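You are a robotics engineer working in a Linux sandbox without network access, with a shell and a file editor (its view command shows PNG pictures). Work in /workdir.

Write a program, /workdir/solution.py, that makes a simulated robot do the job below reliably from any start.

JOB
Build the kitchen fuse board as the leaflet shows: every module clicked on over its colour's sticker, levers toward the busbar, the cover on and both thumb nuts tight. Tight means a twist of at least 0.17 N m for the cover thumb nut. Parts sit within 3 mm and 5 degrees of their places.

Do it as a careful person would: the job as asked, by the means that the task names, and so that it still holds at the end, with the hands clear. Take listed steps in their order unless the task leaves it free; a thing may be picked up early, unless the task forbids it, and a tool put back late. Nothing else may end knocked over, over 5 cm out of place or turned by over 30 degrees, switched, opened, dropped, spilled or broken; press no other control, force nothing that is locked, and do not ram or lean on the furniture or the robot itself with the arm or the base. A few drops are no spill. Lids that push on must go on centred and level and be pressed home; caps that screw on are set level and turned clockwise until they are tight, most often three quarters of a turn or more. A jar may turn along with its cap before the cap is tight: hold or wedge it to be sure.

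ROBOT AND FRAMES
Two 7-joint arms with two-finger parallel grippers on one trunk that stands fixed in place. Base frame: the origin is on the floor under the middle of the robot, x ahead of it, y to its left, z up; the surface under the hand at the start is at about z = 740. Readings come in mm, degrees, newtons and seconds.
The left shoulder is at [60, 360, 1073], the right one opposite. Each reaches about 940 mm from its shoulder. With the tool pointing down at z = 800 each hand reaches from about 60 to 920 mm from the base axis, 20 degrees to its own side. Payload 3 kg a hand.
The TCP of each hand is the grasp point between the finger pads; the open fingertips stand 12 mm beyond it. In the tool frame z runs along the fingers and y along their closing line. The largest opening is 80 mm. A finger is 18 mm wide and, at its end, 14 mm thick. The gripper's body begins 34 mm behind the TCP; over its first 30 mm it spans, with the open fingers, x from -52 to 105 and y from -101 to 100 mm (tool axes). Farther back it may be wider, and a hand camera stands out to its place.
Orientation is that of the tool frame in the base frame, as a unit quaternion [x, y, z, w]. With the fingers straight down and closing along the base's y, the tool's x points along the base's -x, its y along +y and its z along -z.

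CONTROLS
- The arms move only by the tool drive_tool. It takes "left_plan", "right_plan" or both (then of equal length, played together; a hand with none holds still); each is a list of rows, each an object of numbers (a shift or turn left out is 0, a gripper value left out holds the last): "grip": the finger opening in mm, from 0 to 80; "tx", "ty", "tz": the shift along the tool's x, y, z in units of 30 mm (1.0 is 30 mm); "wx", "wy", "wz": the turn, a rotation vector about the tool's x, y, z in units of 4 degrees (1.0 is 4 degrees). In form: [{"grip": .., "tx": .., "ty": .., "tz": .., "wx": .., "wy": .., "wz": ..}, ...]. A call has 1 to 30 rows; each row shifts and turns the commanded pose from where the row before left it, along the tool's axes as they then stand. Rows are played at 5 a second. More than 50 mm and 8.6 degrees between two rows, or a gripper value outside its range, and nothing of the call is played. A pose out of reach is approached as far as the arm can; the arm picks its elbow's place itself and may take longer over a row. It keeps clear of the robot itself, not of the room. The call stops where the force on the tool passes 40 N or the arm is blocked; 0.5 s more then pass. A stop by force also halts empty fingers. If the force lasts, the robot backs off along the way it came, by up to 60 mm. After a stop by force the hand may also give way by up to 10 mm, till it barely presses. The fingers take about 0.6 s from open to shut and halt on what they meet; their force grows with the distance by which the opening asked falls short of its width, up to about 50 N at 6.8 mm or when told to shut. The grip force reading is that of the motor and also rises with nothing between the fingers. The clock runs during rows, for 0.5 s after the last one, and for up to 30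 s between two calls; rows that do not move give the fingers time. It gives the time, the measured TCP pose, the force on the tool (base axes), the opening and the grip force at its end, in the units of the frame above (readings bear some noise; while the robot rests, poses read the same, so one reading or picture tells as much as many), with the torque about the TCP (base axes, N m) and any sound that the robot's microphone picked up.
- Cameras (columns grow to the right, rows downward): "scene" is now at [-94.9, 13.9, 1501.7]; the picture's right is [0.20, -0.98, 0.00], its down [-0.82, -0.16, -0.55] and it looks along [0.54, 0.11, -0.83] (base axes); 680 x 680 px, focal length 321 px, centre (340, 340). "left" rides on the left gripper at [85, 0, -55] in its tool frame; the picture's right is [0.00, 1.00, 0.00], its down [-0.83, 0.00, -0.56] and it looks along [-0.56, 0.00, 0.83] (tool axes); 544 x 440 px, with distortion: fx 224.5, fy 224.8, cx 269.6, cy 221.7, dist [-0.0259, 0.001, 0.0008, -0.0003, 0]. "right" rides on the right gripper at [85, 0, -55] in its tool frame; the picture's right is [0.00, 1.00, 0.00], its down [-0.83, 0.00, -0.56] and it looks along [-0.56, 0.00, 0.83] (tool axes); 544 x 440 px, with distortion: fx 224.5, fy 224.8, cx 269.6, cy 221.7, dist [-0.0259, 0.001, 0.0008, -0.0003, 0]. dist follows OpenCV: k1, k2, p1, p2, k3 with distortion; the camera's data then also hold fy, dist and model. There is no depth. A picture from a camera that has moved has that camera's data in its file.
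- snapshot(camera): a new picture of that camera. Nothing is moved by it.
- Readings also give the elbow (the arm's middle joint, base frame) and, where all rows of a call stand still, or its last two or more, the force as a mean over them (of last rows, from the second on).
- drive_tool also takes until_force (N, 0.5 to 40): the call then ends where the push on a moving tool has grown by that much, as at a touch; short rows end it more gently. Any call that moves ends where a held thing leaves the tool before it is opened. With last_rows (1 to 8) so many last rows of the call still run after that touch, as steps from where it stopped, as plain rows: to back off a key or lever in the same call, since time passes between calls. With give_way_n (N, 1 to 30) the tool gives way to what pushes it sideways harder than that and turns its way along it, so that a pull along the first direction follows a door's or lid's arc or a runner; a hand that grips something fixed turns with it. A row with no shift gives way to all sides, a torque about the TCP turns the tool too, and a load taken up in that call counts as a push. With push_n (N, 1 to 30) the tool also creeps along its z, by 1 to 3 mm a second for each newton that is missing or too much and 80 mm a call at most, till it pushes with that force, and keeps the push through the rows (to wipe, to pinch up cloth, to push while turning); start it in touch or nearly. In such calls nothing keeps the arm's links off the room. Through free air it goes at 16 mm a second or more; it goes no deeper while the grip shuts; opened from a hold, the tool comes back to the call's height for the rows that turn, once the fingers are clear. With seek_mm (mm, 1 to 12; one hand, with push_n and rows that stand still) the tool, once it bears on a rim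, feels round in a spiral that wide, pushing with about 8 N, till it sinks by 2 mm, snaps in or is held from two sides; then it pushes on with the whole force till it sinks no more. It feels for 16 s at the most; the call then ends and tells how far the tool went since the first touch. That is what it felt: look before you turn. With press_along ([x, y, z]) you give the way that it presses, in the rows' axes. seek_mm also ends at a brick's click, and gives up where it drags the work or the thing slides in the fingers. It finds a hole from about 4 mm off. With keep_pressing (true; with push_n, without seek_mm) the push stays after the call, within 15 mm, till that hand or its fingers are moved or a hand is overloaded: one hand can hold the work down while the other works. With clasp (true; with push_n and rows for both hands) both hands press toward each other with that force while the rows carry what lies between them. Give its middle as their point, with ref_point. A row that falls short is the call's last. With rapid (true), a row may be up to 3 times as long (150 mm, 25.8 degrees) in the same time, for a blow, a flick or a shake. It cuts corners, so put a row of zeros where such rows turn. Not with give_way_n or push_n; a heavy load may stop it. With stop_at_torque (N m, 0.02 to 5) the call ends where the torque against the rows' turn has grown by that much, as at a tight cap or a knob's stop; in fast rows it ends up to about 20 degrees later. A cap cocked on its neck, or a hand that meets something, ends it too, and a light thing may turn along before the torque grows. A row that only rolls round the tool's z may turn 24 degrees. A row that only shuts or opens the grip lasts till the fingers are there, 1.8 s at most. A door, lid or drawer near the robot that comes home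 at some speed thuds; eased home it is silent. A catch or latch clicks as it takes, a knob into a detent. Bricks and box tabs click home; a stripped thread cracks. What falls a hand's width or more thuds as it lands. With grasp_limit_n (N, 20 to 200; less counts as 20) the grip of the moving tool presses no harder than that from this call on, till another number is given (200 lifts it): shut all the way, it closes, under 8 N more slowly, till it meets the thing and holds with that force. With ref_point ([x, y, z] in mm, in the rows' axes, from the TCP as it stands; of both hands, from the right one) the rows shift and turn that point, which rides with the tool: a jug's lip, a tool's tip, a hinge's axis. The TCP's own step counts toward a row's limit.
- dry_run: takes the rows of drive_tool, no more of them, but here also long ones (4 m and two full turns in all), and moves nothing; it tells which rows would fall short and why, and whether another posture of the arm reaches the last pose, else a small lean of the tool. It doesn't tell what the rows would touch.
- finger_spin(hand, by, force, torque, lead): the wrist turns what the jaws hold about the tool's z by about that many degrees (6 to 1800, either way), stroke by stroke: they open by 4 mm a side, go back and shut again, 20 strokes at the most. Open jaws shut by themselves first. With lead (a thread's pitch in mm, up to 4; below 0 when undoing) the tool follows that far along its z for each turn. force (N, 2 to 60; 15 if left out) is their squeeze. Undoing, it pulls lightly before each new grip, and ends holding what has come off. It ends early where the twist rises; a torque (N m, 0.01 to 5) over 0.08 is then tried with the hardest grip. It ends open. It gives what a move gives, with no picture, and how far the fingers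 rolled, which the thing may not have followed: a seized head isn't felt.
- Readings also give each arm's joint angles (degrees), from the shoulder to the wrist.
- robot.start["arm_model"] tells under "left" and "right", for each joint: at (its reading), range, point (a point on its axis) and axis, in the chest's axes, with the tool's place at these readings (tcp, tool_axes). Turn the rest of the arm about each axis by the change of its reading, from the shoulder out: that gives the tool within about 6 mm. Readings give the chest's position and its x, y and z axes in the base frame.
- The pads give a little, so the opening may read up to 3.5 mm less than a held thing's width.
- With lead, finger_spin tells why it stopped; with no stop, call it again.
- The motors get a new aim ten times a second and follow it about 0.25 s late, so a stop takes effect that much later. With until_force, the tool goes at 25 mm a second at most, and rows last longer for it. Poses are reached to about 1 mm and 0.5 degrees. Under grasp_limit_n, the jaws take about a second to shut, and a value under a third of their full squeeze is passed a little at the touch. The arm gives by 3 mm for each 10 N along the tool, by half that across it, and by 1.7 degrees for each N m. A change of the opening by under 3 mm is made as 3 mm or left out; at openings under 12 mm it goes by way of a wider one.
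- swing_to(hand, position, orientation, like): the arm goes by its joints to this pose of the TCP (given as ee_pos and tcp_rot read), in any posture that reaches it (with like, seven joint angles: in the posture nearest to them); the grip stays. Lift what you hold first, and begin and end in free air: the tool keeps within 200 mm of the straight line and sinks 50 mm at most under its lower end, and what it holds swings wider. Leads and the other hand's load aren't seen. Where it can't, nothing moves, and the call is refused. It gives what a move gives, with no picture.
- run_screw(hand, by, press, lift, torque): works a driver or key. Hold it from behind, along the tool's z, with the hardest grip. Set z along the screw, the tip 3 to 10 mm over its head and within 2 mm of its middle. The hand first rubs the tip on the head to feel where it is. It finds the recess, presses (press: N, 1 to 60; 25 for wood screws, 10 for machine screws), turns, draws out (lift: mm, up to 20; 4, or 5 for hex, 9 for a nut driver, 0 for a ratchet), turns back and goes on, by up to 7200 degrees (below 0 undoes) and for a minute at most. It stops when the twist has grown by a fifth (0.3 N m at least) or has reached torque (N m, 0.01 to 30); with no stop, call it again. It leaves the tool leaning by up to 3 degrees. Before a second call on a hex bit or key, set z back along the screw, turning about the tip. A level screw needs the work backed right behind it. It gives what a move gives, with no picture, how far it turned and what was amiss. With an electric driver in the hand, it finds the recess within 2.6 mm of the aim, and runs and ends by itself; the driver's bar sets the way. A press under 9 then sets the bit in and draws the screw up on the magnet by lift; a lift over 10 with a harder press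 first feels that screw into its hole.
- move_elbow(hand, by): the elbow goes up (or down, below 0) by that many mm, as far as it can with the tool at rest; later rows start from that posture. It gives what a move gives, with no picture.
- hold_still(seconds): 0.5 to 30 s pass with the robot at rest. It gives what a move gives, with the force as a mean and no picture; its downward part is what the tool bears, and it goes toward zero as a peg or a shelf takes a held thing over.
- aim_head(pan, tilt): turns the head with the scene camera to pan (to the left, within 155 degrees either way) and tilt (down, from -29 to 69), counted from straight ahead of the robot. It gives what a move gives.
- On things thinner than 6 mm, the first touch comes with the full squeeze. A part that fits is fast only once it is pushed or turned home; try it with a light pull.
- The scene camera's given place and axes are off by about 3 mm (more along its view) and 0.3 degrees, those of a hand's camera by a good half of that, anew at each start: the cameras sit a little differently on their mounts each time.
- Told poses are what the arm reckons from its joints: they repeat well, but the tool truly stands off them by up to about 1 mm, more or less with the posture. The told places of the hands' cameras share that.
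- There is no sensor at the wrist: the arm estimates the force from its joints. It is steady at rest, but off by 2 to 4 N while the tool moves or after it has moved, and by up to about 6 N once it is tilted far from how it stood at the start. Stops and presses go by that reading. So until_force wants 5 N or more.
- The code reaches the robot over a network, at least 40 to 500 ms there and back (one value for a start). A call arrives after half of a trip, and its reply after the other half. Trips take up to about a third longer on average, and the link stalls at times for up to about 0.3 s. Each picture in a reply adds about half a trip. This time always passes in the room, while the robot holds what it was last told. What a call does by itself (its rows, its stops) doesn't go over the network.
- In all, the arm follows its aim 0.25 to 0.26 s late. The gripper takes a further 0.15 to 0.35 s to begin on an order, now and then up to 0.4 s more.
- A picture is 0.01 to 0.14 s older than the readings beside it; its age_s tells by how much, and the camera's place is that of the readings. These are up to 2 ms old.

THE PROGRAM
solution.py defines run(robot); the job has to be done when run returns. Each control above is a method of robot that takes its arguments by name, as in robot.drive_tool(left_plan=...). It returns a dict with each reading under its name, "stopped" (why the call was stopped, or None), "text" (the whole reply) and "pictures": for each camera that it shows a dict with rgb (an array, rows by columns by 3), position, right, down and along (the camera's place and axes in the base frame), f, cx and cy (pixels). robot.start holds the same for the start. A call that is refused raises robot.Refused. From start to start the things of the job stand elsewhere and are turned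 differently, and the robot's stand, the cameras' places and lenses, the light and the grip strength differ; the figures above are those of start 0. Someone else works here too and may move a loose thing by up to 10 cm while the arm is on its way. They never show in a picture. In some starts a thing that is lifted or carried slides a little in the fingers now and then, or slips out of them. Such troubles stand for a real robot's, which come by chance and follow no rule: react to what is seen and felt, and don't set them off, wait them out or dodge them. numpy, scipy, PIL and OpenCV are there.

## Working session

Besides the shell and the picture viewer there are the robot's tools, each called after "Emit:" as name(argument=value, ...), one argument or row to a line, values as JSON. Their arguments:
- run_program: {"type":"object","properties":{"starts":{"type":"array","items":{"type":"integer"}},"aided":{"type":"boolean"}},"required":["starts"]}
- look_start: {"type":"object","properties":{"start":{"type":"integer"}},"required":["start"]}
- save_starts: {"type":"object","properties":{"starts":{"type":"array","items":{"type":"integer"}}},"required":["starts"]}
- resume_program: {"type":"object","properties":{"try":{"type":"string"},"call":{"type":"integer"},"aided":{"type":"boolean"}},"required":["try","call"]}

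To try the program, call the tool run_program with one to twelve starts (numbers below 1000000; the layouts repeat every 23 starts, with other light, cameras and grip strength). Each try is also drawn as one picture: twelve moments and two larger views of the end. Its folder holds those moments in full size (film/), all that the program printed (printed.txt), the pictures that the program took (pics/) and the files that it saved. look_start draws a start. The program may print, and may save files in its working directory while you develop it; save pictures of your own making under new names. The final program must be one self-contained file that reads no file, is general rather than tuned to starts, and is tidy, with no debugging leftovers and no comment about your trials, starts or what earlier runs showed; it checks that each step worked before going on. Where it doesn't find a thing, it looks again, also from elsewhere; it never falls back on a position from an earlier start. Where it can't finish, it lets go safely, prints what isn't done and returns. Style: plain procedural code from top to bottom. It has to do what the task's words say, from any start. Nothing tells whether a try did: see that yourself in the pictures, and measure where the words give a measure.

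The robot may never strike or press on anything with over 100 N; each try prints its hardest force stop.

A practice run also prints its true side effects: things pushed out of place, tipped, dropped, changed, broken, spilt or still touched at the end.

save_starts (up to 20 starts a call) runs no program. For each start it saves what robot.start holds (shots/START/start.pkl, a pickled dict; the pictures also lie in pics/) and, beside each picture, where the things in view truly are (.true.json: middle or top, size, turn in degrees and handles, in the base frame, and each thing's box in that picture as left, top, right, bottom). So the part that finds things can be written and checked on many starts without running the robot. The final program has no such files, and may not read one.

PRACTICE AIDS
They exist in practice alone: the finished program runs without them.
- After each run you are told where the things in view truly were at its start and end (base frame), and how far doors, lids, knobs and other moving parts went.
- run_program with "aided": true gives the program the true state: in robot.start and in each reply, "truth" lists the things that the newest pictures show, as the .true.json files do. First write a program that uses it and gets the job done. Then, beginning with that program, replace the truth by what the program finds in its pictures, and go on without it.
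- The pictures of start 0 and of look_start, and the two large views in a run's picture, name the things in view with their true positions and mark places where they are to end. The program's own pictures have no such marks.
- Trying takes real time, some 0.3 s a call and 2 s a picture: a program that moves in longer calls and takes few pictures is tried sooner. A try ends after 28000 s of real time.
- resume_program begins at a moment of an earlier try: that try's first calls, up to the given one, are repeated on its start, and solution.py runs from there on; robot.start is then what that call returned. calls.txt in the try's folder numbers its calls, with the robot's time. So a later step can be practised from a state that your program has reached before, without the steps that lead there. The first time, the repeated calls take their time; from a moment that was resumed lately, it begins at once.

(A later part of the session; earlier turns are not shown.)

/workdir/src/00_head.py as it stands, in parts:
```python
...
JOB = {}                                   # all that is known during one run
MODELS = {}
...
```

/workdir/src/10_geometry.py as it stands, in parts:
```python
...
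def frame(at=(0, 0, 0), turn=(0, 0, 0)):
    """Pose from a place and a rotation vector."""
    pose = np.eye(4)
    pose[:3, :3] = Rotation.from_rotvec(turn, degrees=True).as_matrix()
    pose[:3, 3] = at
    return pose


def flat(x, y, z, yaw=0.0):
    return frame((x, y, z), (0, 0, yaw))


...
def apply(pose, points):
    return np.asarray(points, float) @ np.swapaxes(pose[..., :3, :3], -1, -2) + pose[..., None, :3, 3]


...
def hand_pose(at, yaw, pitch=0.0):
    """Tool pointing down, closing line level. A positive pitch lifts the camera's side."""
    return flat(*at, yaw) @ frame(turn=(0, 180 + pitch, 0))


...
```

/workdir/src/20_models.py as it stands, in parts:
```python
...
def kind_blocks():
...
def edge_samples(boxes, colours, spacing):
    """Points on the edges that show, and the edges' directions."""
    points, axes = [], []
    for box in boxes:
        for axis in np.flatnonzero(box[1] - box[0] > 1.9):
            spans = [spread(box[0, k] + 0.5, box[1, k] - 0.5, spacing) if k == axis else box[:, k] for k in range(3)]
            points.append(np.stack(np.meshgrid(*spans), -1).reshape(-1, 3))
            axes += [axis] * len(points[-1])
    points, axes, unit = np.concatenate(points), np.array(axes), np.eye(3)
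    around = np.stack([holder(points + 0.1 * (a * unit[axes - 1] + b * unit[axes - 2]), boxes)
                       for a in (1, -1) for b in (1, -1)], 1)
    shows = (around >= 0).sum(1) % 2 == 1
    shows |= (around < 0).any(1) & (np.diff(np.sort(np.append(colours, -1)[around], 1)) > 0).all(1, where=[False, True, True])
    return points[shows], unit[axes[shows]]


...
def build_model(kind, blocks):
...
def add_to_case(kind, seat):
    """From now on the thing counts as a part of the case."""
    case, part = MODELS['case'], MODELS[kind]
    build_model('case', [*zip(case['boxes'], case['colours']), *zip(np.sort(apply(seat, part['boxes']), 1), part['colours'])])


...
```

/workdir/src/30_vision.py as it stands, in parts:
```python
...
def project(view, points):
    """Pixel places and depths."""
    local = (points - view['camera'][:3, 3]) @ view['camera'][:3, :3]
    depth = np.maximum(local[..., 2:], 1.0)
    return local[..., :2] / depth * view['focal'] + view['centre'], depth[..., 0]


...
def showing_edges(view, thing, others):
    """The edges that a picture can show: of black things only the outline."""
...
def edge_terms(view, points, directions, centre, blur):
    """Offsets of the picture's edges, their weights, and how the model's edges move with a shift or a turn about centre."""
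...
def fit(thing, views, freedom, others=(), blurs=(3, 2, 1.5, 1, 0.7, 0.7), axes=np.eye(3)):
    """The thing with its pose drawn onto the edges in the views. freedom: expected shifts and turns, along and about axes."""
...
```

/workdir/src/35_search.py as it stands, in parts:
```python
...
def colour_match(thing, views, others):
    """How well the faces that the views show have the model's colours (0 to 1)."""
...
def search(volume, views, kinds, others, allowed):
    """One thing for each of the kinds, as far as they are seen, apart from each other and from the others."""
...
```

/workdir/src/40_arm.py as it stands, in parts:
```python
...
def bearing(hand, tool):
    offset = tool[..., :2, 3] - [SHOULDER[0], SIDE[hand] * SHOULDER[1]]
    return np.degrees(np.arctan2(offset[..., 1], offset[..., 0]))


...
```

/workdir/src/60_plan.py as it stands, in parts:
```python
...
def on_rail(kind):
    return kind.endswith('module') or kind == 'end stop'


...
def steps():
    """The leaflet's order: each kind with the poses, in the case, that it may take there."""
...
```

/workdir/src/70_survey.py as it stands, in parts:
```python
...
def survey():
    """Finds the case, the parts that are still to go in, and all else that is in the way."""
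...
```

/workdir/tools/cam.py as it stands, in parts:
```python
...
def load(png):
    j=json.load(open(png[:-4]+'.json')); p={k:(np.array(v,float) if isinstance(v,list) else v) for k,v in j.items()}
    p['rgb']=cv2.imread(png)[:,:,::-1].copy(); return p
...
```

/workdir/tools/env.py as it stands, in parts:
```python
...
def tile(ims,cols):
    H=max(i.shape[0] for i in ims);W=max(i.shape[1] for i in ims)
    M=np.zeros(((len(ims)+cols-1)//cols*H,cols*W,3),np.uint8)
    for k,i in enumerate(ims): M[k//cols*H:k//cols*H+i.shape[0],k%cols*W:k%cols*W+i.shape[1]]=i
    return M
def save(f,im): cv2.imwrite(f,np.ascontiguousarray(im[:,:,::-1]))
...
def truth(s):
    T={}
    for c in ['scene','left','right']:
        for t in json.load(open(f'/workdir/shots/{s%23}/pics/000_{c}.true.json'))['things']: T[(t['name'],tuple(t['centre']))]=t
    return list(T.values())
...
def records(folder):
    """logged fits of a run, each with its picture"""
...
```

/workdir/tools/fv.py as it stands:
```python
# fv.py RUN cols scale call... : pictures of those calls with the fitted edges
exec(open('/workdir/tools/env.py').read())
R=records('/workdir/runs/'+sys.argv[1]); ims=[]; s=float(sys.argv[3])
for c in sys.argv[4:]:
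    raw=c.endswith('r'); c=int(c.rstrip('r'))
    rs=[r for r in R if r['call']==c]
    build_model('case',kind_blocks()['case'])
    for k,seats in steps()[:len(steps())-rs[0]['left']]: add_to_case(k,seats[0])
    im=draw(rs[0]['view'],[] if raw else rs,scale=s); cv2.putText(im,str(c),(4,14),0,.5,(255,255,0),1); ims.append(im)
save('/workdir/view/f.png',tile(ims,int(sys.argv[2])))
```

```bash
cd /workdir && export OMP_NUM_THREADS=1; grep -E '^(30[0-9]|31[0-9]|32[0-2]) ' runs/017_start43/trace.txt | cut -c1-110; python - <<'E'
exec(open('/workdir/tools/env.py').read())
R=records('/workdir/runs/017_start43'); ims=[]
for c in (299,323,  ):
    r=[r for r in R if r['call']==c and r['kind']=='grommet'][0]
    P=apply(r['pose'],MODELS['grommet']['edges']); uv=project(r['view'],P)[0].mean(0).astype(int)
    im=r['view']['image'][max(0,uv[1]-60):uv[1]+60,uv[0]-90:uv[0]+90]
    ims.append(cv2.resize((255*(im/255)**.55).astype(np.uint8),None,fx=3,fy=3,interpolation=cv2.INTER_CUBIC))
for r in R:
    if r['call']>323 and r['tag']=='case' and len(ims)<4 and r['call']>360:
        P=apply(r['pose'],[(0,78.5,20)]); uv=project(r['view'],P)[0].mean(0).astype(int)
        if 60<uv[1]<330 and 130<uv[0]<410:
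            im=r['view']['image'][uv[1]-60:uv[1]+60,uv[0]-130:uv[0]+130]; print(r['call'])
            ims.append(cv2.resize((255*(im/255)**.55).astype(np.uint8),None,fx=2.5,fy=2.5,interpolation=cv2.INTER_CUBIC))
save('/workdir/view/f.png',tile(ims,2))
E
```

```text
300 drive r [52.1 78.4 57.6] [-174.6    0.2] F [-0.4 -0.1  1.8] T [  9. -12. -10.] op 11.2  
301 drive r [52.1 78.5 57.5] [-174.7    0.2] F [-0.4 -0.1  1.8] T [  9. -13. -10.] op 11.2  
302 drive r [52.3 78.5 56.3] [-175.2   -0.2] F [0.2 0.6 0.6] T [ 10. -14. -12.] op 11.2  
303 drive r [52.1 78.4 57.6] [-174.6    0.2] F [-0.3 -0.2 -0.1] T [ 21. -15. -14.] op 11.2  
304 drive r [52.2 78.8 45.3] [-174.7    0.1] F [2.6 0.3 2.1] T [  0. -28. -15.] op 11.2  
305 drive r [52.1 78.8 41.1] [-174.8   -0.2] F [ 2.4 -0.5  1.7] T [  5. -29.  -4.] op 11.2  
306 drive r [52.2 78.2 38.3] [-175.    -0.2] F [3.9 0.2 3.1] T [ 28. -25. -11.] op 11.2  
307 drive r [52.2 78.3 38.3] [-175.   -0.] F [-0.5 -0.5  2. ] T [ 25. -16. -11.] op 16.3  
308 drive r [52.  79.1 83.1] [-175.     0.3] F [ 0.4 -0.2  0.3] T [ -4.  -7. -19.] op 16.3  
309 drive r [51.9 79.1 83.5] [-175.     0.3] F [ 0.4 -0.7  0.4] T [  1. -10. -21.] op 0.0  
310 drive r [51.5 77.9 67. ] [-175.     0.3] F [-1.  -0.4  1.5] T [  4.  -8. -17.] op 0.0  
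311 drive r [50.8 78.4 49.5] [-175.     0.3] F [-0.7 -0.8  2.7] T [ -0. -16.  -1.] op 0.0  
312 drive r [51.3 77.9 45.2] [-175.     0.3] F [-0.6 -1.1  1.7] T [-5. -6.  1.] op 0.0 STOP 
313 drive r [51.2 77.9 45.2] [-175.     0.3] F [ 0.6 -0.3  5.7] T [ -4. -12.   0.] op 0.0  
314 drive r [51.1 77.9 45.2] [-175.     0.5] F [-0.3 -0.3 10.7] T [ -5. -16.   0.] op 0.0  
315 drive r [51.1 77.9 45.1] [-175.     0.5] F [ 1.4  0.5 15.7] T [ -4. -23.   0.] op 0.0  
316 drive r [51.1 78.  45.1] [-175.     0.5] F [ 0.6 -0.2 21.4] T [ -2. -21.   0.] op 0.0  
317 drive r [51.1 78.  45.1] [-175.     0.5] F [ 2.1  0.7 25.7] T [ -0. -26.  -2.] op 0.0  
318 drive r [51.1 77.9 45.1] [-174.8    0.6] F [ 2.1  2.2 32. ] T [  1. -28.   1.] op 0.0  
319 drive r [51.1 78.  45.1] [-174.8    0.6] F [ 1.8  0.3 33.4] T [  0. -29.   1.] op 0.0  
320 drive r [51.2 78.8 45.2] [-175.     0.2] F [-0.1 -0.8  1.8] T [-12.  -7.   0.] op 0.0  
321 drive r [51.5 78.4 81.4] [-175.     0.4] F [-0.9 -0.7 -0.1] T [ 10. -19.  -7.] op 0.0  
322 drive r [51.6 78.  81.5] [-175.     0.4] F [-0.5 -0.7  0.3] T [ 15. -14.  -8.] op 40.0  
430
437
```

View /workdir/view/f.png

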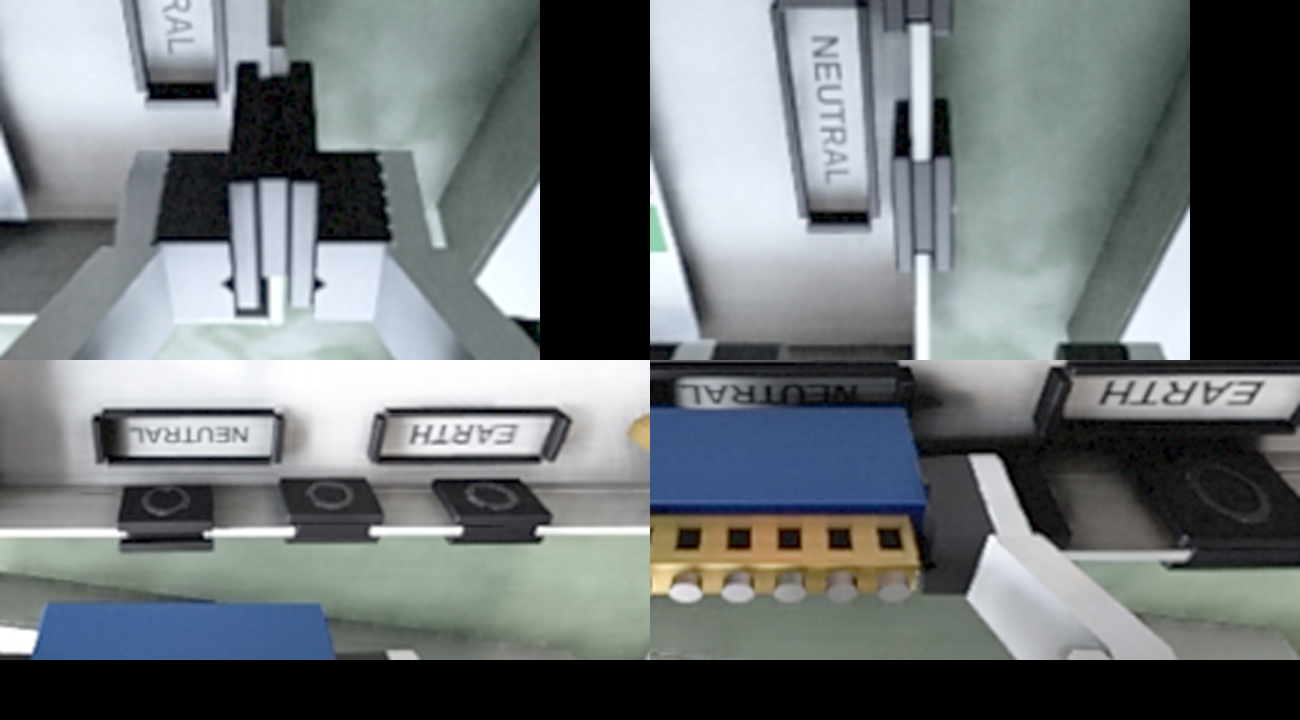

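```bash
cd /workdir && export OMP_NUM_THREADS=1; python - <<'E'
import re,glob,numpy as np,collections
np.set_printoptions(precision=1,suppress=True)
D=collections.defaultdict(list); C=collections.defaultdict(list); P=collections.defaultdict(list)
for f in glob.glob('/workdir/runs/01[67]_*/log.txt'):
    L=open(f).read().split('\n'); kind=None
    for i,l in enumerate(L):
        m=re.search(r'===  (.*?) \[',l)
        if m: kind='module' if 'module' in m[1] else m[1]
        if 'seated' in l:
            v=[float(x) for x in re.findall(r'-?\d+\.\d*',l.split('seated')[1])]; D[kind].append(v+[float(re.search(r'sharp (\S+)',L[i-1])[1])*10])
        if 'fit case' in l: C[kind].append((float(re.search(r'sharp (\S+)',l)[1]),*[abs(float(x)) for x in re.findall(r'-?\d+\.\d*',l.split('shift')[1].split('sharp')[0])]))
        if '## pressed' in l or ('## lowered' in l and kind in('cover',)): P[kind].append([float(x) for x in re.findall(r'-?\d+\.\d*',l.split('off')[1])][:3])
for k,v in D.items():
    v=np.array(v); print(k,len(v),'max|miss|',abs(v[:,:6]).max(0),'mean',v[:,:3].mean(0),'sharp min %.2f'%(v[:,6].min()/10))
for k,v in C.items():
    v=np.array(v); print('case',k,len(v),'sharp min %.2f p5 %.2f med %.2f'%(v[:,0].min(),np.percentile(v[:,0],5),np.median(v[:,0])),'max shift',v[:,1:].max(0))
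for k,v in P.items():
    v=np.array(v); print('pressed',k,len(v),v.min(0),v.max(0))
E
```

```text
grommet 30 max|miss| [0.6 2.1 2.3 1.6 2.3 1.2] mean [-0.1 -0.1 -0.7] sharp min 0.43
busbar 10 max|miss| [0.9 1.5 1.7 2.6 0.8 0.1] mean [ 0.4 -0.5  0.8] sharp min 0.59
neutral bar 10 max|miss| [1.7 0.2 1.5 0.5 2.8 0.9] mean [0.3 0.  1. ] sharp min 0.44
earth bar 8 max|miss| [0.5 0.6 1.8 1.2 1.1 0.9] mean [-0.2 -0.   0.6] sharp min 0.28
module 63 max|miss| [1.7 0.6 0.7 0.5 2.3 0.6] mean [ 0.5  0.1 -0.2] sharp min 0.50
end stop 7 max|miss| [0.4 0.2 0.6 0.3 0.8 0.6] mean [ 0.1  0.  -0.2] sharp min 0.00
cover 3 max|miss| [1.  0.2 0.9 0.6 0.2 0.4] mean [ 0.2 -0.1  0.6] sharp min 0.64
nut 5 max|miss| [2.9 1.3 1.5 1.3 0.5 0. ] mean [0.9 0.2 0.5] sharp min 0.08
case grommet 90 sharp min 0.38 p5 0.46 med 0.58 max shift [2.5 1.5 2.2 0.4 0.3 0.8]
case busbar 30 sharp min 0.38 p5 0.39 med 0.49 max shift [0.9 0.9 1.1 0.3 0.3 0.5]
case neutral bar 30 sharp min 0.33 p5 0.38 med 0.48 max shift [1.1 1.3 1.1 0.3 0.2 0.2]
case earth bar 24 sharp min 0.43 p5 0.43 med 0.52 max shift [1.  1.3 2.  0.2 0.2 0.2]
case module 189 sharp min 0.36 p5 0.42 med 0.52 max shift [1.1 1.6 1.8 0.5 0.3 0.7]
case end stop 29 sharp min 0.40 p5 0.42 med 0.49 max shift [0.6 1.3 1.2 0.3 0.2 0.4]
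case cover 9 sharp min 0.24 p5 0.25 med 0.53 max shift [0.2 2.  1.3 0.5 0.1 0.2]
case nut 16 sharp min 0.13 p5 0.17 med 0.50 max shift [1.2 1.7 1.1 0.5 0.5 0.8]
pressed busbar 10 [-0.8 -0.7 -0.5] [0.7 0.4 1.5]
pressed neutral bar 10 [-1.4 -0.3  0.6] [0.7 1.5 1.5]
pressed earth bar 8 [-0.3  0.3  0.1] [0.7 0.6 3. ]
pressed module 63 [-0.5 -0.6 -0.7] [1.6 0.4 0.2]
pressed end stop 10 [-2.6 -0.4 -1.3] [ 1.   0.1 -0.1]
pressed cover 3 [-0.3 -0.2 18.7] [ 0.3  0.6 19.2]
```

```bash
cd /workdir && export OMP_NUM_THREADS=1; n=$(grep -n "===  end stop" runs/017_start39/log.txt | head -1 | cut -d: -f1); tail -n +$n runs/017_start39/log.txt | grep -v -E "travel|push \[" | sed -E 's/ +/ /g' | cut -c1-150 | tail -32; n=$(grep -n "===  cover" runs/017_start45/log.txt | head -1 | cut -d: -f1); tail -n +$n runs/017_start45/log.txt | grep -v -E "travel|push \[" | sed -E 's/ +/ /g' | cut -c1-150 | head -16
```

```text
[905 1317s] === end stop [751.6 152. 758.9] left site 0 [-8. 0. 33.5] y13 p-15 > y178 p-15 slack 14 worth 13 SEAT
[911 1337s] fit seen end stop shift [1.4 0.2 0.2] turn [-0. 0. -0.4] sharp 0.36 n 151 [0.34, 0.34, 0.34]
[913 1339s] fit seen end stop shift [0.1 0.1 0.2] turn [-0. 0. 0.8] sharp 0.37 n 155 [0.36, 0.36, 0.35]
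[919 1347s] gripped 47.2 of 48.0 off [0.3 0.6 0.4]
[923 1355s] fit load end stop shift [-0.7 -0.1 0.6] turn [ 0. -0.2 -0. ] sharp 0.59 n 119 [0.59, 0.57, 0.57, 0.43]
[923 1355s] fit case case shift [-0.4 0.9 0.7] turn [-0.1 0.2 0.1] sharp 0.43 n 868 
[930 1365s] fit load end stop shift [ 0.5 -0.1 -0.3] turn [-0.1 -0.1 0. ] sharp 0.41 n 68 [0.41, 0.43, 0.44, 0.38]
[930 1365s] fit case case shift [-0.1 -0.2 0.5] turn [-0.1 0.1 -0. ] sharp 0.46 n 310 
[936 1372s] ## lowered 0.0 off [-0.5 0.2 1.4] turn [0.2 0. 0.1] F [-1.7 0.2 -1.1] op 47.2
[948 1383s] ! drive_tool ['stopped in row 1 (left hand): the force on the tool passed its limit at 41 N (the readings are from after the stop)']
[948 1383s] ## pressed off [-2.6 0. -1.2] turn [0.2 0.5 0.2] F [ 4.1 -0.1 4.7] op 47.2
[948 1383s] FAILED
[953 1388s] fit load end stop shift [-0.1 -0. -0.3] turn [ 0.1 -0.1 -0. ] sharp 0.56 n 119 [0.56, 0.55, 0.53, 0.45]
[953 1388s] fit case case shift [ 0.2 -0.2 0.2] turn [-0.1 0.2 0. ] sharp 0.44 n 861 
[960 1397s] fit case case shift [-0.1 0.2 0.7] turn [-0.1 0.2 -0.1] sharp 0.45 n 298 
[966 1404s] ## lowered 0.0 off [0.1 0.1 1.4] turn [-0.1 0.1 -0.1] F [-1.4 0.8 -0.7] op 47.2
[978 1416s] ! drive_tool ['stopped in row 1 (left hand): the force on the tool passed its limit at 42 N (the readings are from after the stop)']
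[978 1416s] ## pressed off [-2.6 -0. -1.3] turn [0.1 0.3 0.2] F [4.3 1.4 4.4] op 47.2
[978 1416s] FAILED
[983 1420s] fit load end stop shift [-0.3 0. -0. ] turn [ 0.1 -0.2 -0. ] sharp 0.55 n 119 [0.55, 0.54, 0.55, 0.43]
[983 1420s] fit case case shift [ 0.2 -0.3 0.5] turn [-0.1 0.2 0.1] sharp 0.43 n 877 
[990 1429s] fit case case shift [-0.2 0.1 0.5] turn [-0.1 0.2 -0.1] sharp 0.45 n 296 
[993 1433s] ## lowered 0.0 off [-0.2 -0.6 1.1] turn [-0.3 0.1 0.2] F [-1.4 1.2 -1.8] op 47.2
[1005 1445s] ! drive_tool ['stopped in row 1 (left hand): the force on the tool passed its limit at 42 N (the readings are from after the stop)']
[1005 1445s] ## pressed off [-2.2 -0.2 -1.3] turn [-0.1 0.3 0.2] F [ 2.9 -1.7 3.4] op 47.2
[1005 1445s] FAILED
[997 1268s] === cover [ 584.6 -165.6 755.2] left site 1 [ 0. -51.5 26.5] y-178 p0 > y0 p0 slack 14 worth 24 to [705. 237.5]
[1002 1278s] fit seen cover shift [ 0.6 -0.3 0.8] turn [-0.2 -0.1 -0. ] sharp 0.60 n 479 [0.53, 0.53, 0.53]
[1004 1280s] fit seen cover shift [-0.1 -0.1 1.5] turn [-0.2 -0.1 0. ] sharp 0.58 n 352 [0.48, 0.48, 0.47]
[1014 1290s] gripped 56.7 of 57.0 off [ 0. -0.6 -0.6]
[1018 1297s] fit load cover shift [ 0.4 -0. 0.4] turn [-0. 0.1 -0.1] sharp 0.47 n 193 [0.47, 0.47, 0.47, 0.45]
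[1021 1301s] set down at 0.8 over table 16.214705970588057 62.095894408211166
[1023 1303s] === cover [705.6 236.9 754.1] left site 0 [ 0. 51.5 36. ] y0 p0 > y-175 p0 slack 14 worth 13 SEAT
[1027 1306s] fit seen cover shift [0.3 0.3 1.2] turn [-0.1 -0. 0. ] sharp 0.59 n 501 [0.51, 0.51, 0.51]
[1029 1308s] fit seen cover shift [ 0. -0. 1.5] turn [-0.1 -0. 0. ] sharp 0.58 n 423 [0.48, 0.48, 0.46]
[1038 1318s] gripped 56.4 of 57.0 off [-0.1 -0.4 1.1]
[1042 1325s] fit load cover shift [ 0.1 -0.2 0.4] turn [ 0.3 0.3 -0. ] sharp 0.42 n 316 [0.42, 0.42, 0.41, 0.38]
[1042 1325s] fit case case shift [ 0.2 -0.6 0.8] turn [0. 0.1 0.1] sharp 0.53 n 448 
[1048 1332s] fit load cover shift [ 0. 0. -0.] turn [-0.1 0. -0. ] sharp 0.50 n 267 [0.5, 0.49, 0.45, 0.42]
[1048 1332s] fit case case shift [-0.1 0.6 0.1] turn [-0.2 -0. -0.1] sharp 0.50 n 357 
[1054 1338s] ## lowered off [-0.3 -0.2 19.2] turn [-0. 0.1 0.1] F [-1.7 0.4 -4.8] op 56.4
[1057 1340s] fit case case shift [ 0.2 -0.4 -0.1] turn [-0.5 -0.1 -0. ] sharp 0.24 n 2114 
```

```bash
cd /workdir && grep -E '^(93[3-9]|94[0-8]) ' runs/017_start39/trace.txt | cut -c1-110; grep -h -B0 -A0 "## pressed" runs/01[67]_*/log.txt | grep "op 4[678]" | sed -E 's/ +/ /g' | cut -c1-120; grep -E "end stop" runs/017_start39/log.txt | grep survey | tail -1 | cut -c1-100
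```

```text
933 drive l [-113.9    0.5   50. ] [178.1 -15.1] F [-1.3  2.  -1.4] T [ 4. -2.  6.] op 47.2  
934 drive l [-113.8   -0.8   49.9] [178.7 -15.1] F [-1.1  1.3 -1.7] T [7. 8. 8.] op 47.2  
935 drive l [-114.1    0.4   43.5] [178.6 -14.9] F [ 0.6  1.2 -0.3] T [ 1. 20. 12.] op 47.2  
936 drive l [-114.4    0.2   41.1] [178.7 -14.9] F [-1.7  0.2 -1.1] T [  7. -10.  21.] op 47.2  
937 drive l [-113.7    0.3   42.2] [178.7 -14.9] F [-1.3  0.9 -0.2] T [  1. -10.   3.] op 47.2  
938 drive l [-113.7    0.1   40.1] [178.7 -14.9] F [-0.9 -0.2  1. ] T [17. -2. 15.] op 47.2  
939 drive l [-114.     0.1   40. ] [178.7 -14.9] F [ 0.1 -0.7  4.9] T [13. -9. 14.] op 47.2  
940 drive l [-114.2   -0.2   38.8] [178.7 -14.9] F [ 0.1 -1.2  7.9] T [23. -4. 12.] op 47.2  
941 drive l [-114.4   -0.1   38.8] [178.7 -15.1] F [ 1.1  0.4 10.4] T [-10. -10.  17.] op 47.2  
942 drive l [-114.7   -0.1   38.8] [178.7 -14.9] F [ 0.9 -0.9 15.5] T [-16. -12.  22.] op 47.2  
943 drive l [-115.2    0.1   38.6] [178.7 -14.8] F [ 1.4 -3.2 21.1] T [ 24. -19.  -3.] op 47.2  
944 drive l [-115.5    0.1   38.6] [178.7 -14.6] F [-0.7  3.5 22.7] T [-31.  -7.   7.] op 47.2  
945 drive l [-115.5    0.1   38.6] [178.7 -14.5] F [ 0.1  1.7 29. ] T [-43. -20.   9.] op 47.2  
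946 drive l [-115.5    0.1   38.6] [178.7 -14.6] F [ 2.   0.3 32.3] T [  2. -28.   1.] op 47.2  
947 drive l [-115.5    0.1   38.6] [178.7 -14.5] F [ 2.1 -0.  38. ] T [-23. -28.   6.] op 47.2  
948 drive l [-115.5    0.1   38.5] [178.8 -14.5] F [ 4.1 -0.1  4.7] T [ 2. -8.  3.] op 47.2 STOP 
[450 601s] ## pressed off [0.1 0.6 3. ] turn [ 0.1 -0.1 0.2] F [-0.4 -0.6 0.8] op 47.2
[1074 1409s] ## pressed off [-1. -0.4 -0.6] turn [ 0.1 -0.1 0. ] F [-0.2 3.4 0.1] op 47.3
[948 1383s] ## pressed off [-2.6 0. -1.2] turn [0.2 0.5 0.2] F [ 4.1 -0.1 4.7] op 47.2
[978 1416s] ## pressed off [-2.6 -0. -1.3] turn [0.1 0.3 0.2] F [4.3 1.4 4.4] op 47.2
[1005 1445s] ## pressed off [-2.2 -0.2 -1.3] turn [-0.1 0.3 0.2] F [ 2.9 -1.7 3.4] op 47.2
[900 1188s] ## pressed off [-0.2 -0.1 -0.8] turn [-0.1 0.2 0.5] F [-0.3 0. -1.1] op 47.3
[938 1240s] ## pressed off [ 0.7 -0.2 -0.5] turn [ 0.1 0. -0. ] F [-0.3 -1.4 -2.4] op 47.3
[1088 1722s] ## pressed off [-0.5 -0.2 -0.4] turn [ 0.1 0.1 -0.2] F [-0.8 -0.3 0.1] op 47.4
[1123 1779s] ## pressed off [ 0.2 -0.1 -0.9] turn [ 0.1 0.2 -0.3] F [-6.1 -0.8 0.7] op 47.4
[952 1213s] ## pressed off [-0.2 -0.2 -0.1] turn [ 0.2 -0.2 -0.1] F [-5.8 -3.7 -1.6] op 47.3
[994 1266s] ## pressed off [ 1. 0.1 -0.8] turn [-0.1 0.2 -0.4] F [-1. 0.1 -0.8] op 47.3
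[308 499s] survey: cover [ 570 -159] up 0.41; case [571  23] up 0.26; red module [347 -76] up 0.29; 
```

```bash
cd /workdir && export OMP_NUM_THREADS=1; python - <<'E'
exec(open('/workdir/tools/env.py').read())
import re
rows=[]
for d in sorted(glob.glob('runs/017_*')):
    L=open(d+'/log.txt').read().split('\n'); T={}
    for l in open(d+'/trace.txt'):
        v=[float(x) for x in re.findall(r'-?\d+\.?\d*',l.split(' op')[0])]; T[int(v[0])]=(l.split()[2],np.array(v[1:]))
    st=pickle.load(open(sorted(glob.glob(d+'/state*'))[-1],'rb')); C=st['case']['pose']; first=None
    for l in L:
        if not l.startswith('['): continue
        c=int(l[1:].split()[0]); m=re.search(r'===  (.*?) \[',l)
        if m: kind=m[1]; first=None
        if '  push [' in l and first is None: first=c
        if '## pressed' in l and on_rail(kind):
            h,a=T[first]; b=max((T[k][1] for k in range(first,c)),key=lambda v:v[7]); k=[k for k in range(first,c) if T[k][1] is b][0]; e=T[c-1][1]
            t=hand_pose(apply(C,[a[:3]])[0],a[3],a[4]); inw=-flat(0,0,0,bearing('left' if h=='l' else 'right',t))[:3,0]
            rows.append([b[0]-a[0],b[5]-a[5],b[7]-a[7],t[:3,2]@C[:3,0],inw@C[:3,0],kind=='end stop']); first=None
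R=np.array(rows); print(len(R)); print(np.round(R[np.argsort(R[:,3])],2)[::2])
X=np.c_[R[:,2]*R[:,3],R[:,2]*R[:,4]]; print(np.linalg.lstsq(X,R[:,0]-0.15*R[:,1],rcond=None)[0]*10)
E
```

```text
63
[[-0.2  -1.1  13.1  -0.61  0.69  1.  ]
 [-1.6  -3.9  23.5  -0.6   0.76  0.  ]
 [-1.8  -4.   16.8  -0.6   0.87  0.  ]
 [-1.4  -8.1  26.9  -0.46  0.84  0.  ]
 [-1.8  -6.2  23.6  -0.26  0.82  0.  ]
 [-1.2  -3.1  21.1  -0.26  0.77  0.  ]
 [-1.   -5.9  20.8  -0.25  0.85  0.  ]
 [-1.5  -9.4  18.4  -0.04  0.84  0.  ]
 [-1.5  -2.4  16.4  -0.01  0.81  0.  ]
 [-0.3  -3.1  18.2  -0.01  0.86  0.  ]
 [-1.7  -0.7  17.8  -0.    0.83  0.  ]
 [-0.8  -1.3  16.8  -0.    0.89  0.  ]
 [-1.   -3.1  15.7  -0.    0.84  0.  ]
 [-1.3  -2.5  16.   -0.    0.73  0.  ]
 [ 0.1   1.4  16.9   0.    0.79  0.  ]
 [-0.5   0.7  16.    0.    0.73  0.  ]
 [-1.2  -6.1  26.8   0.    0.85  0.  ]
 [-0.8   0.3  14.7   0.    0.78  0.  ]
 [-0.3   2.   24.6   0.    0.91  0.  ]
 [-0.3   6.   14.5   0.    0.75  0.  ]
 [ 0.2  -1.4  21.4   0.   -0.54  0.  ]
 [-0.3   1.3  21.7   0.    0.38  0.  ]
 [-1.5   2.2  20.1   0.    0.73  0.  ]
 [-0.1   0.7  27.5   0.01  0.8   0.  ]
 [-0.9  -3.8  21.7   0.01  0.85  0.  ]
 [-1.8  -2.5  14.    0.01  0.49  0.  ]
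 [-0.9  -0.1  15.4   0.01  0.81  0.  ]
 [-0.7   1.7  16.2   0.01  0.52  0.  ]
 [-1.4  -1.3  16.8   0.01  0.47  0.  ]
 [ 0.6  -0.5  12.2   0.25  0.86  1.  ]
 [-1.8   2.7  37.8   0.26  0.89  1.  ]
 [ 0.7   2.1  10.3   0.26  0.64  1.  ]]
[-0.1  -0.43]
```

```bash
cd /workdir && export OMP_NUM_THREADS=1; python - <<'E'
exec(open('/workdir/tools/env.py').read())
print([(s,[round(t['yaw']) for t in truth(s) if t['name']=='fuse board case'][0]) for s in range(23) if os.path.exists(f'shots/{s}')])
print(sorted(glob.glob('view/scene*.pkl')))
print([d for d in sorted(glob.glob('runs/*')) if os.path.exists(d+'/survey.pkl')])
E
cat tools/tsearch.py
```

```text
[(0, 177), (1, 172), (2, 180), (3, -178), (4, -179), (5, 178), (6, -178), (7, -111), (8, -177), (9, 178), (10, 179), (11, 98), (12, 180), (13, 180), (14, 95), (15, 85), (16, 179), (17, 94), (18, -180), (19, -179), (20, -175), (21, 180), (22, -175)]
['view/scene23.pkl', 'view/scene24.pkl', 'view/scene25.pkl', 'view/scene26.pkl', 'view/scene27.pkl', 'view/scene28.pkl', 'view/scene29.pkl', 'view/scene30.pkl', 'view/scene31.pkl', 'view/scene32.pkl', 'view/scene33.pkl', 'view/scene34.pkl', 'view/scene35.pkl', 'view/scene36.pkl', 'view/scene37.pkl']
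['runs/010_start23', 'runs/010_start30', 'runs/010_start33', 'runs/010_start37', 'runs/014_start24', 'runs/014_start25', 'runs/014_start26', 'runs/014_start27', 'runs/014_start28', 'runs/014_start29', 'runs/014_start31', 'runs/014_start32', 'runs/014_start34', 'runs/014_start35', 'runs/016_start36', 'runs/016_start38', 'runs/017_start39', 'runs/017_start40', 'runs/017_start41', 'runs/017_start42', 'runs/017_start43', 'runs/017_start44', 'runs/017_start45', 'runs/017_start59']
exec(open('/workdir/tools/env.py').read())
for f in sys.argv[1:]:
    s=int(f.split('start')[1])
    V,C=survey_views(f)
    for h in SIDE: balance(h,V)
    t0=time.time(); vol=colour_volume(V,*AREA); JOB['debug']=[]
    allowed=table_outline(vol); kinds=[k for k,n in WANT for _ in range(n)]
    found=search(vol,V,kinds,[],allowed); out=[]
    for i,t in enumerate(found):
        t['number']=i
        k=t['kind']; kinds.remove(k); r=[u for u in found if u['kind']==k]
        alt=max([u['merit'] for u in JOB['debug'] if u['kind']==k and not overlaps(u,[w for w in found if w['kind']!=k]) and all(np.linalg.norm(centre_of(u)-centre_of(t))>3 or abs(u['pose'][2,2]-t['pose'][2,2])>.5 or (k not in TWO_WAY and u['pose'][:3,1]@t['pose'][:3,1]<0) for t in r)]+[0])
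        a=against(s,t); bad=a!='n/a' and (float(a.split()[1])>3 and not (k=='end stop' and any(float(against(s,u).split()[1])<3 for u in r)) or 'NOT' in a or ('yaw' in a and k!='end stop' and abs(wrap(float(a.split()[3])*(2 if k in TWO_WAY else 1)))>10 and k!='grommet')) or (k in ('grommet','end stop','nut') and turn_of(t) not in UPRIGHT)
        if bad or alt>.85*t['merit'] or t['merit']<.12: print(s,'BAD' if bad else '   ','%-14s'%k,centre_of(t).round(0),'m %.2f c %.2f s %.2f merit %.2f alt %.2f'%(t['match'],t['colour'],t['sharpness'],t['merit'],alt/t['merit']),a)
    print(s,'missing',kinds,'time',round(time.time()-t0,1),'min merit %.2f'%min(t['merit'] for t in found))
    pickle.dump({'things':found,'over table':allowed,'strangers':strangers(V,found,allowed)},open(f'/workdir/view/scene{s}.pkl','wb'))
```

```bash
cd /workdir && export OMP_NUM_THREADS=1; for r in 017_start40 017_start43 017_start45; do n=$(grep -n "===  nut" runs/$r/log.txt | head -1 | cut -d: -f1); tail -n +$n runs/$r/log.txt | grep -E "fit (case|after|load)" | sed -E 's/ +/ /g; s/shift.*sharp//' | cut -c1-50 | paste -sd' ' ; done; grep -h "fit load" runs/01[67]*/log.txt | sed -E 's/.*fit load (.*) shift.*sharp (\S+) n ([0-9]+).*/\2 \3 \1/' | sort -n | head -8; python - <<'E'
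exec(open('/workdir/tools/env.py').read())
rng=np.random.default_rng(0); out=[]
for run in ('017_start45','017_start40','017_start42'):
    R=[r for r in records('runs/'+run) if r['tag']=='case']
    for r in R[::4]:
        build_model('case',kind_blocks()['case'])
        for k,seats in steps()[:len(steps())-r['left']]: add_to_case(k,seats[0])
        for _ in range(6):
            d=rng.uniform(8,60); a=rng.choice([rng.uniform(0,6.3),np.arctan2(r['pose'][1,0],r['pose'][0,0])]); 
            st=frame((d*np.cos(a),d*np.sin(a),0))@r['pose']
            f=fit({'kind':'case','pose':st},[r['view']],np.array([3,3,.8,.15,.15,2]),r['around'],blurs=(4,3,2,1.5,1,.7,.7))
            out.append((np.linalg.norm((f['pose']-r['pose'])[:3,3]),f['sharpness'],np.linalg.norm((f['pose']-st)[:3,3]),r['left']))
o=np.array(out); w=o[o[:,0]>2]; print(len(o),len(w),np.percentile(w[:,1],[50,90,97,100])); print(w[np.argsort(-w[:,1])][:10])
E
```

```text
[1014 1343s] fit load nut  0.48 n 69 [0.48, 0.37,  [1014 1343s] fit case case  0.55 n 844  [1021 1351s] fit load nut  0.50 n 69 [0.5, 0.37, 0 [1021 1351s] fit case case  0.54 n 585  [1030 1379s] fit case case  0.50 n 534  [1030 1379s] fit after nut  0.11 n 72  [1046 1402s] fit load nut  0.38 n 68 [0.38, 0.37,  [1046 1402s] fit case case  0.54 n 1271  [1053 1410s] fit load nut  0.39 n 68 [0.39, 0.37,  [1053 1410s] fit case case  0.48 n 852  [1063 1459s] fit case case  0.19 n 870  [1063 1459s] fit after nut  0.18 n 63 
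[1204 1902s] fit load nut  0.45 n 69 [0.45, 0.39,  [1204 1902s] fit case case  0.52 n 1127  [1212 1913s] fit load nut  0.44 n 69 [0.44, 0.39,  [1212 1913s] fit case case  0.41 n 717  [1221 1958s] fit case case  0.13 n 674  [1221 1958s] fit after nut  0.08 n 83  [1237 1986s] fit load nut  0.46 n 69 [0.46, 0.46,  [1237 1986s] fit case case  0.18 n 956 
[1077 1370s] fit load nut  0.42 n 70 [0.42, 0.38,  [1077 1370s] fit case case  0.59 n 760  [1084 1377s] fit load nut  0.44 n 70 [0.44, 0.38,  [1084 1377s] fit case case  0.48 n 479  [1093 1400s] fit case case  0.47 n 1085  [1093 1400s] fit after nut  0.15 n 85  [1114 1430s] fit load nut  0.50 n 66 [0.5, 0.42, 0 [1114 1430s] fit case case  0.52 n 824  [1121 1437s] fit load nut  0.45 n 68 [0.45, 0.38,  [1121 1437s] fit case case  0.54 n 566  [1128 1464s] fit case case  0.50 n 856  [1128 1464s] fit after nut  0.15 n 62 
0.00 0 end stop
0.33 252 earth bar
0.33 66 grommet
0.34 252 earth bar
0.35 241 earth bar
0.36 113 white module
0.36 252 earth bar
0.37 159 blue module
246 246 [0.25 0.38 0.41 0.47]
[[17.57  0.47  0.98  3.  ]
 [11.13  0.47  1.38 20.  ]
 [36.03  0.47  0.24 20.  ]
 [54.02  0.45  1.45 20.  ]
 [54.49  0.45  1.74  8.  ]
 [17.82  0.41  0.17 19.  ]
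 [18.17  0.41  1.12 19.  ]
 [11.95  0.41  0.04 11.  ]
 [18.55  0.4   0.17  6.  ]
 [35.99  0.4   1.    2.  ]]
```

```bash
cd /workdir && export OMP_NUM_THREADS=1; cat > /tmp/t1.py <<'E'
exec(open('/workdir/tools/env.py').read())
rng=np.random.default_rng(0); out=[]; true=[]
def split(f,view,around):
    m=MODELS['case']; seen=showing_edges(view,f,around); P=apply(f['pose'],m['edges'])[seen]; D=m['directions'][seen]
    o,w,s,_=edge_terms(view,P,D@f['pose'][:3,:3].T,0,.7); a=abs(D[:,0])>.5
    return [ (w*s)[k].sum()/(s[k].sum()+1e-9) for k in (a,~a)]
for run in sys.argv[1:]:
    JOB['tints']=pickle.load(open(sorted(glob.glob('runs/'+run+'/state*'))[0],'rb'))['tints']
    R=[r for r in records('runs/'+run) if r['tag']=='case']
    for r in R[::2]:
        build_model('case',kind_blocks()['case'])
        for k,seats in steps()[:len(steps())-r['left']]: add_to_case(k,seats[0])
        f=fit({'kind':'case','pose':r['pose']},[r['view']],np.array([3,3,.8,.15,.15,2]),r['around'],blurs=(.7,))
        true.append((f['sharpness'],colour_match(f,[r['view']],r['around']),*split(f,r['view'],r['around']),r['left'],r['call']))
        for j in range(2):
            d=rng.uniform(8,80); a=[rng.uniform(0,6.3),np.arctan2(r['pose'][1,0],r['pose'][0,0])][j]
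            st=frame((d*np.cos(a),d*np.sin(a),0))@r['pose']
            f=fit({'kind':'case','pose':st},[r['view']],np.array([3,3,.8,.15,.15,2]),r['around'],blurs=(4,3,2,1.5,1,.7,.7))
            out.append((f['sharpness'],colour_match(f,[r['view']],r['around']),*split(f,r['view'],r['around']),j))
o=np.array(out); t=np.array(true)
print('true\n',np.percentile(t[:,:4],[0,2,10,50],0)); print(t[np.argsort(t[:,2:4].min(1))][:5])
for j in (0,1): print('false',j,'\n',np.percentile(np.c_[o[:,:4],o[:,2:4].min(1)][o[:,4]==j],[50,90,97,100],0))
E
python /tmp/t1.py 017_start45 017_start40 017_start42 017_start39
```

```text
true
 [[0.36 0.41 0.36 0.35]
 [0.39 0.5  0.4  0.36]
 [0.45 0.62 0.46 0.41]
 [0.52 0.74 0.56 0.5 ]]
[[   0.5     0.89    0.6     0.35    2.   1030.  ]
 [   0.41    0.81    0.44    0.35   17.    250.  ]
 [   0.43    0.72    0.48    0.36    5.    941.  ]
 [   0.38    0.79    0.4     0.36   19.    123.  ]
 [   0.38    0.79    0.36    0.42   16.    354.  ]]
false 0 
 [[0.14 0.3  0.15 0.12 0.11]
 [0.22 0.42 0.24 0.21 0.18]
 [0.3  0.53 0.38 0.25 0.21]
 [0.36 0.67 0.53 0.31 0.26]]
false 1 
 [[0.31 0.41 0.42 0.15 0.15]
 [0.39 0.5  0.54 0.26 0.26]
 [0.44 0.58 0.59 0.31 0.31]
 [0.47 0.78 0.64 0.37 0.36]]
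```

```bash
cd /workdir && for r in 022 023 024 025; do grep -E "fit (case|after)|seated|spun|stroke" runs/${r}_start40/log.txt | sed -E 's/ +/ /g' | cut -c1-110 | tail -4; echo; done; cat exp/e14.py
```

```text
[1043 1430s] stroke 210.70668722016808 -29.293312779831908
[1069 1495s] fit case case shift [-0.1 0.4 -1.5] turn [ 0.1 -0.3 0. ] sharp 0.53 n 532 
[1069 1495s] fit after nut shift [0.6 0.3 3.5] turn [ 1. -0.7 0. ] sharp 0.49 n 85 
[1069 1495s] seated [-0.2 -0.8 3.5] [-1.2 -0.1 0. ]


[1173 1901s] spun [ 1.2 -0.1 0. ] (np.float64(-30.1284391499101), np.float64(-0.11061179659272982))
[1176 1903s] fit case case shift [-0.7 -0.3 -2.4] turn [-0.1 -0.3 -0.1] sharp 0.56 n 945 
[1176 1903s] fit after nut shift [-1.2 0.7 2.2] turn [ 0.1 -1.2 0. ] sharp 0.64 n 62 
[1176 1903s] seated [1.2 0.1 2.2] [-0.9 0.8 0. ]

[1059 1547s] ! finger_spin ['fingers rolled: 0.0', 'strokes: 2', 'stopped: the twist at the wrist rose to the 
[1063 1578s] ! finger_spin ['fingers rolled: 21.0', 'strokes: 4', 'stopped: it turns too hard, or the strokes 
[1067 1594s] ! finger_spin ['fingers rolled: 10.0', 'strokes: 2', 'stopped: it turns too hard, or the strokes 
[1071 1606s] ! finger_spin ['fingers rolled: 120.0', 'strokes: 2']


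def truth():
    for cam in (JOB['hand'], 'scene'):
        r = JOB['robot'].snapshot(camera=cam)
        ts = [t for t in r.get('truth', []) if 'nut' in t['name'] and t['centre'][2] > 780 or 'case' in t['name']]
        if len(ts) > 1: break
    print('   ', [(t['name'][-4:], t['centre'], t['yaw'], t['tilt']) for t in ts])
def run(robot):
    resumed(robot); JOB['hand'] = h = 'right'
    kind, seats = JOB['to do'][0]
    nut = min((t for t in JOB['things'] if t['kind'] == 'nut'), key=lambda t: np.linalg.norm(centre_of(t)[:2] - (349, 144)))
    JOB['case as seen'] = JOB['case']['pose']
    seat = seats[0]
    JOB['load'] = dict(nut, grasp=np.linalg.inv(raised(JOB['case']['pose'] @ seat, 13.8)) @ tool_now(h), width=24, opening=opening(h))
    move(h, raised(tool_now(h), 3))
    print(enter_socket(seat)); truth()
    print(screw_on(seat)); truth()
    let_go(32); JOB['things'] = others_than(nut); move(h, raised(tool_now(h), 45)); add_to_case(kind, seat); JOB['to do'].pop(0)
    print(install(*JOB['to do'][0])); truth()
```

```bash
cd /workdir && tail -5 runs/022_start40/printed.txt runs/024_start40/printed.txt runs/025_start40/printed.txt | cut -c1-260; ls runs/024_start40 | grep -v "^i"; export OMP_NUM_THREADS=1; python tools/fv.py 024_start40 2 1.2 1176 1176r
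```

```text
calls.txt
film
film.png
fits.pkl
log.txt
pics
printed.txt
solution.py
trace.txttail: option used in invalid context -- 5
```

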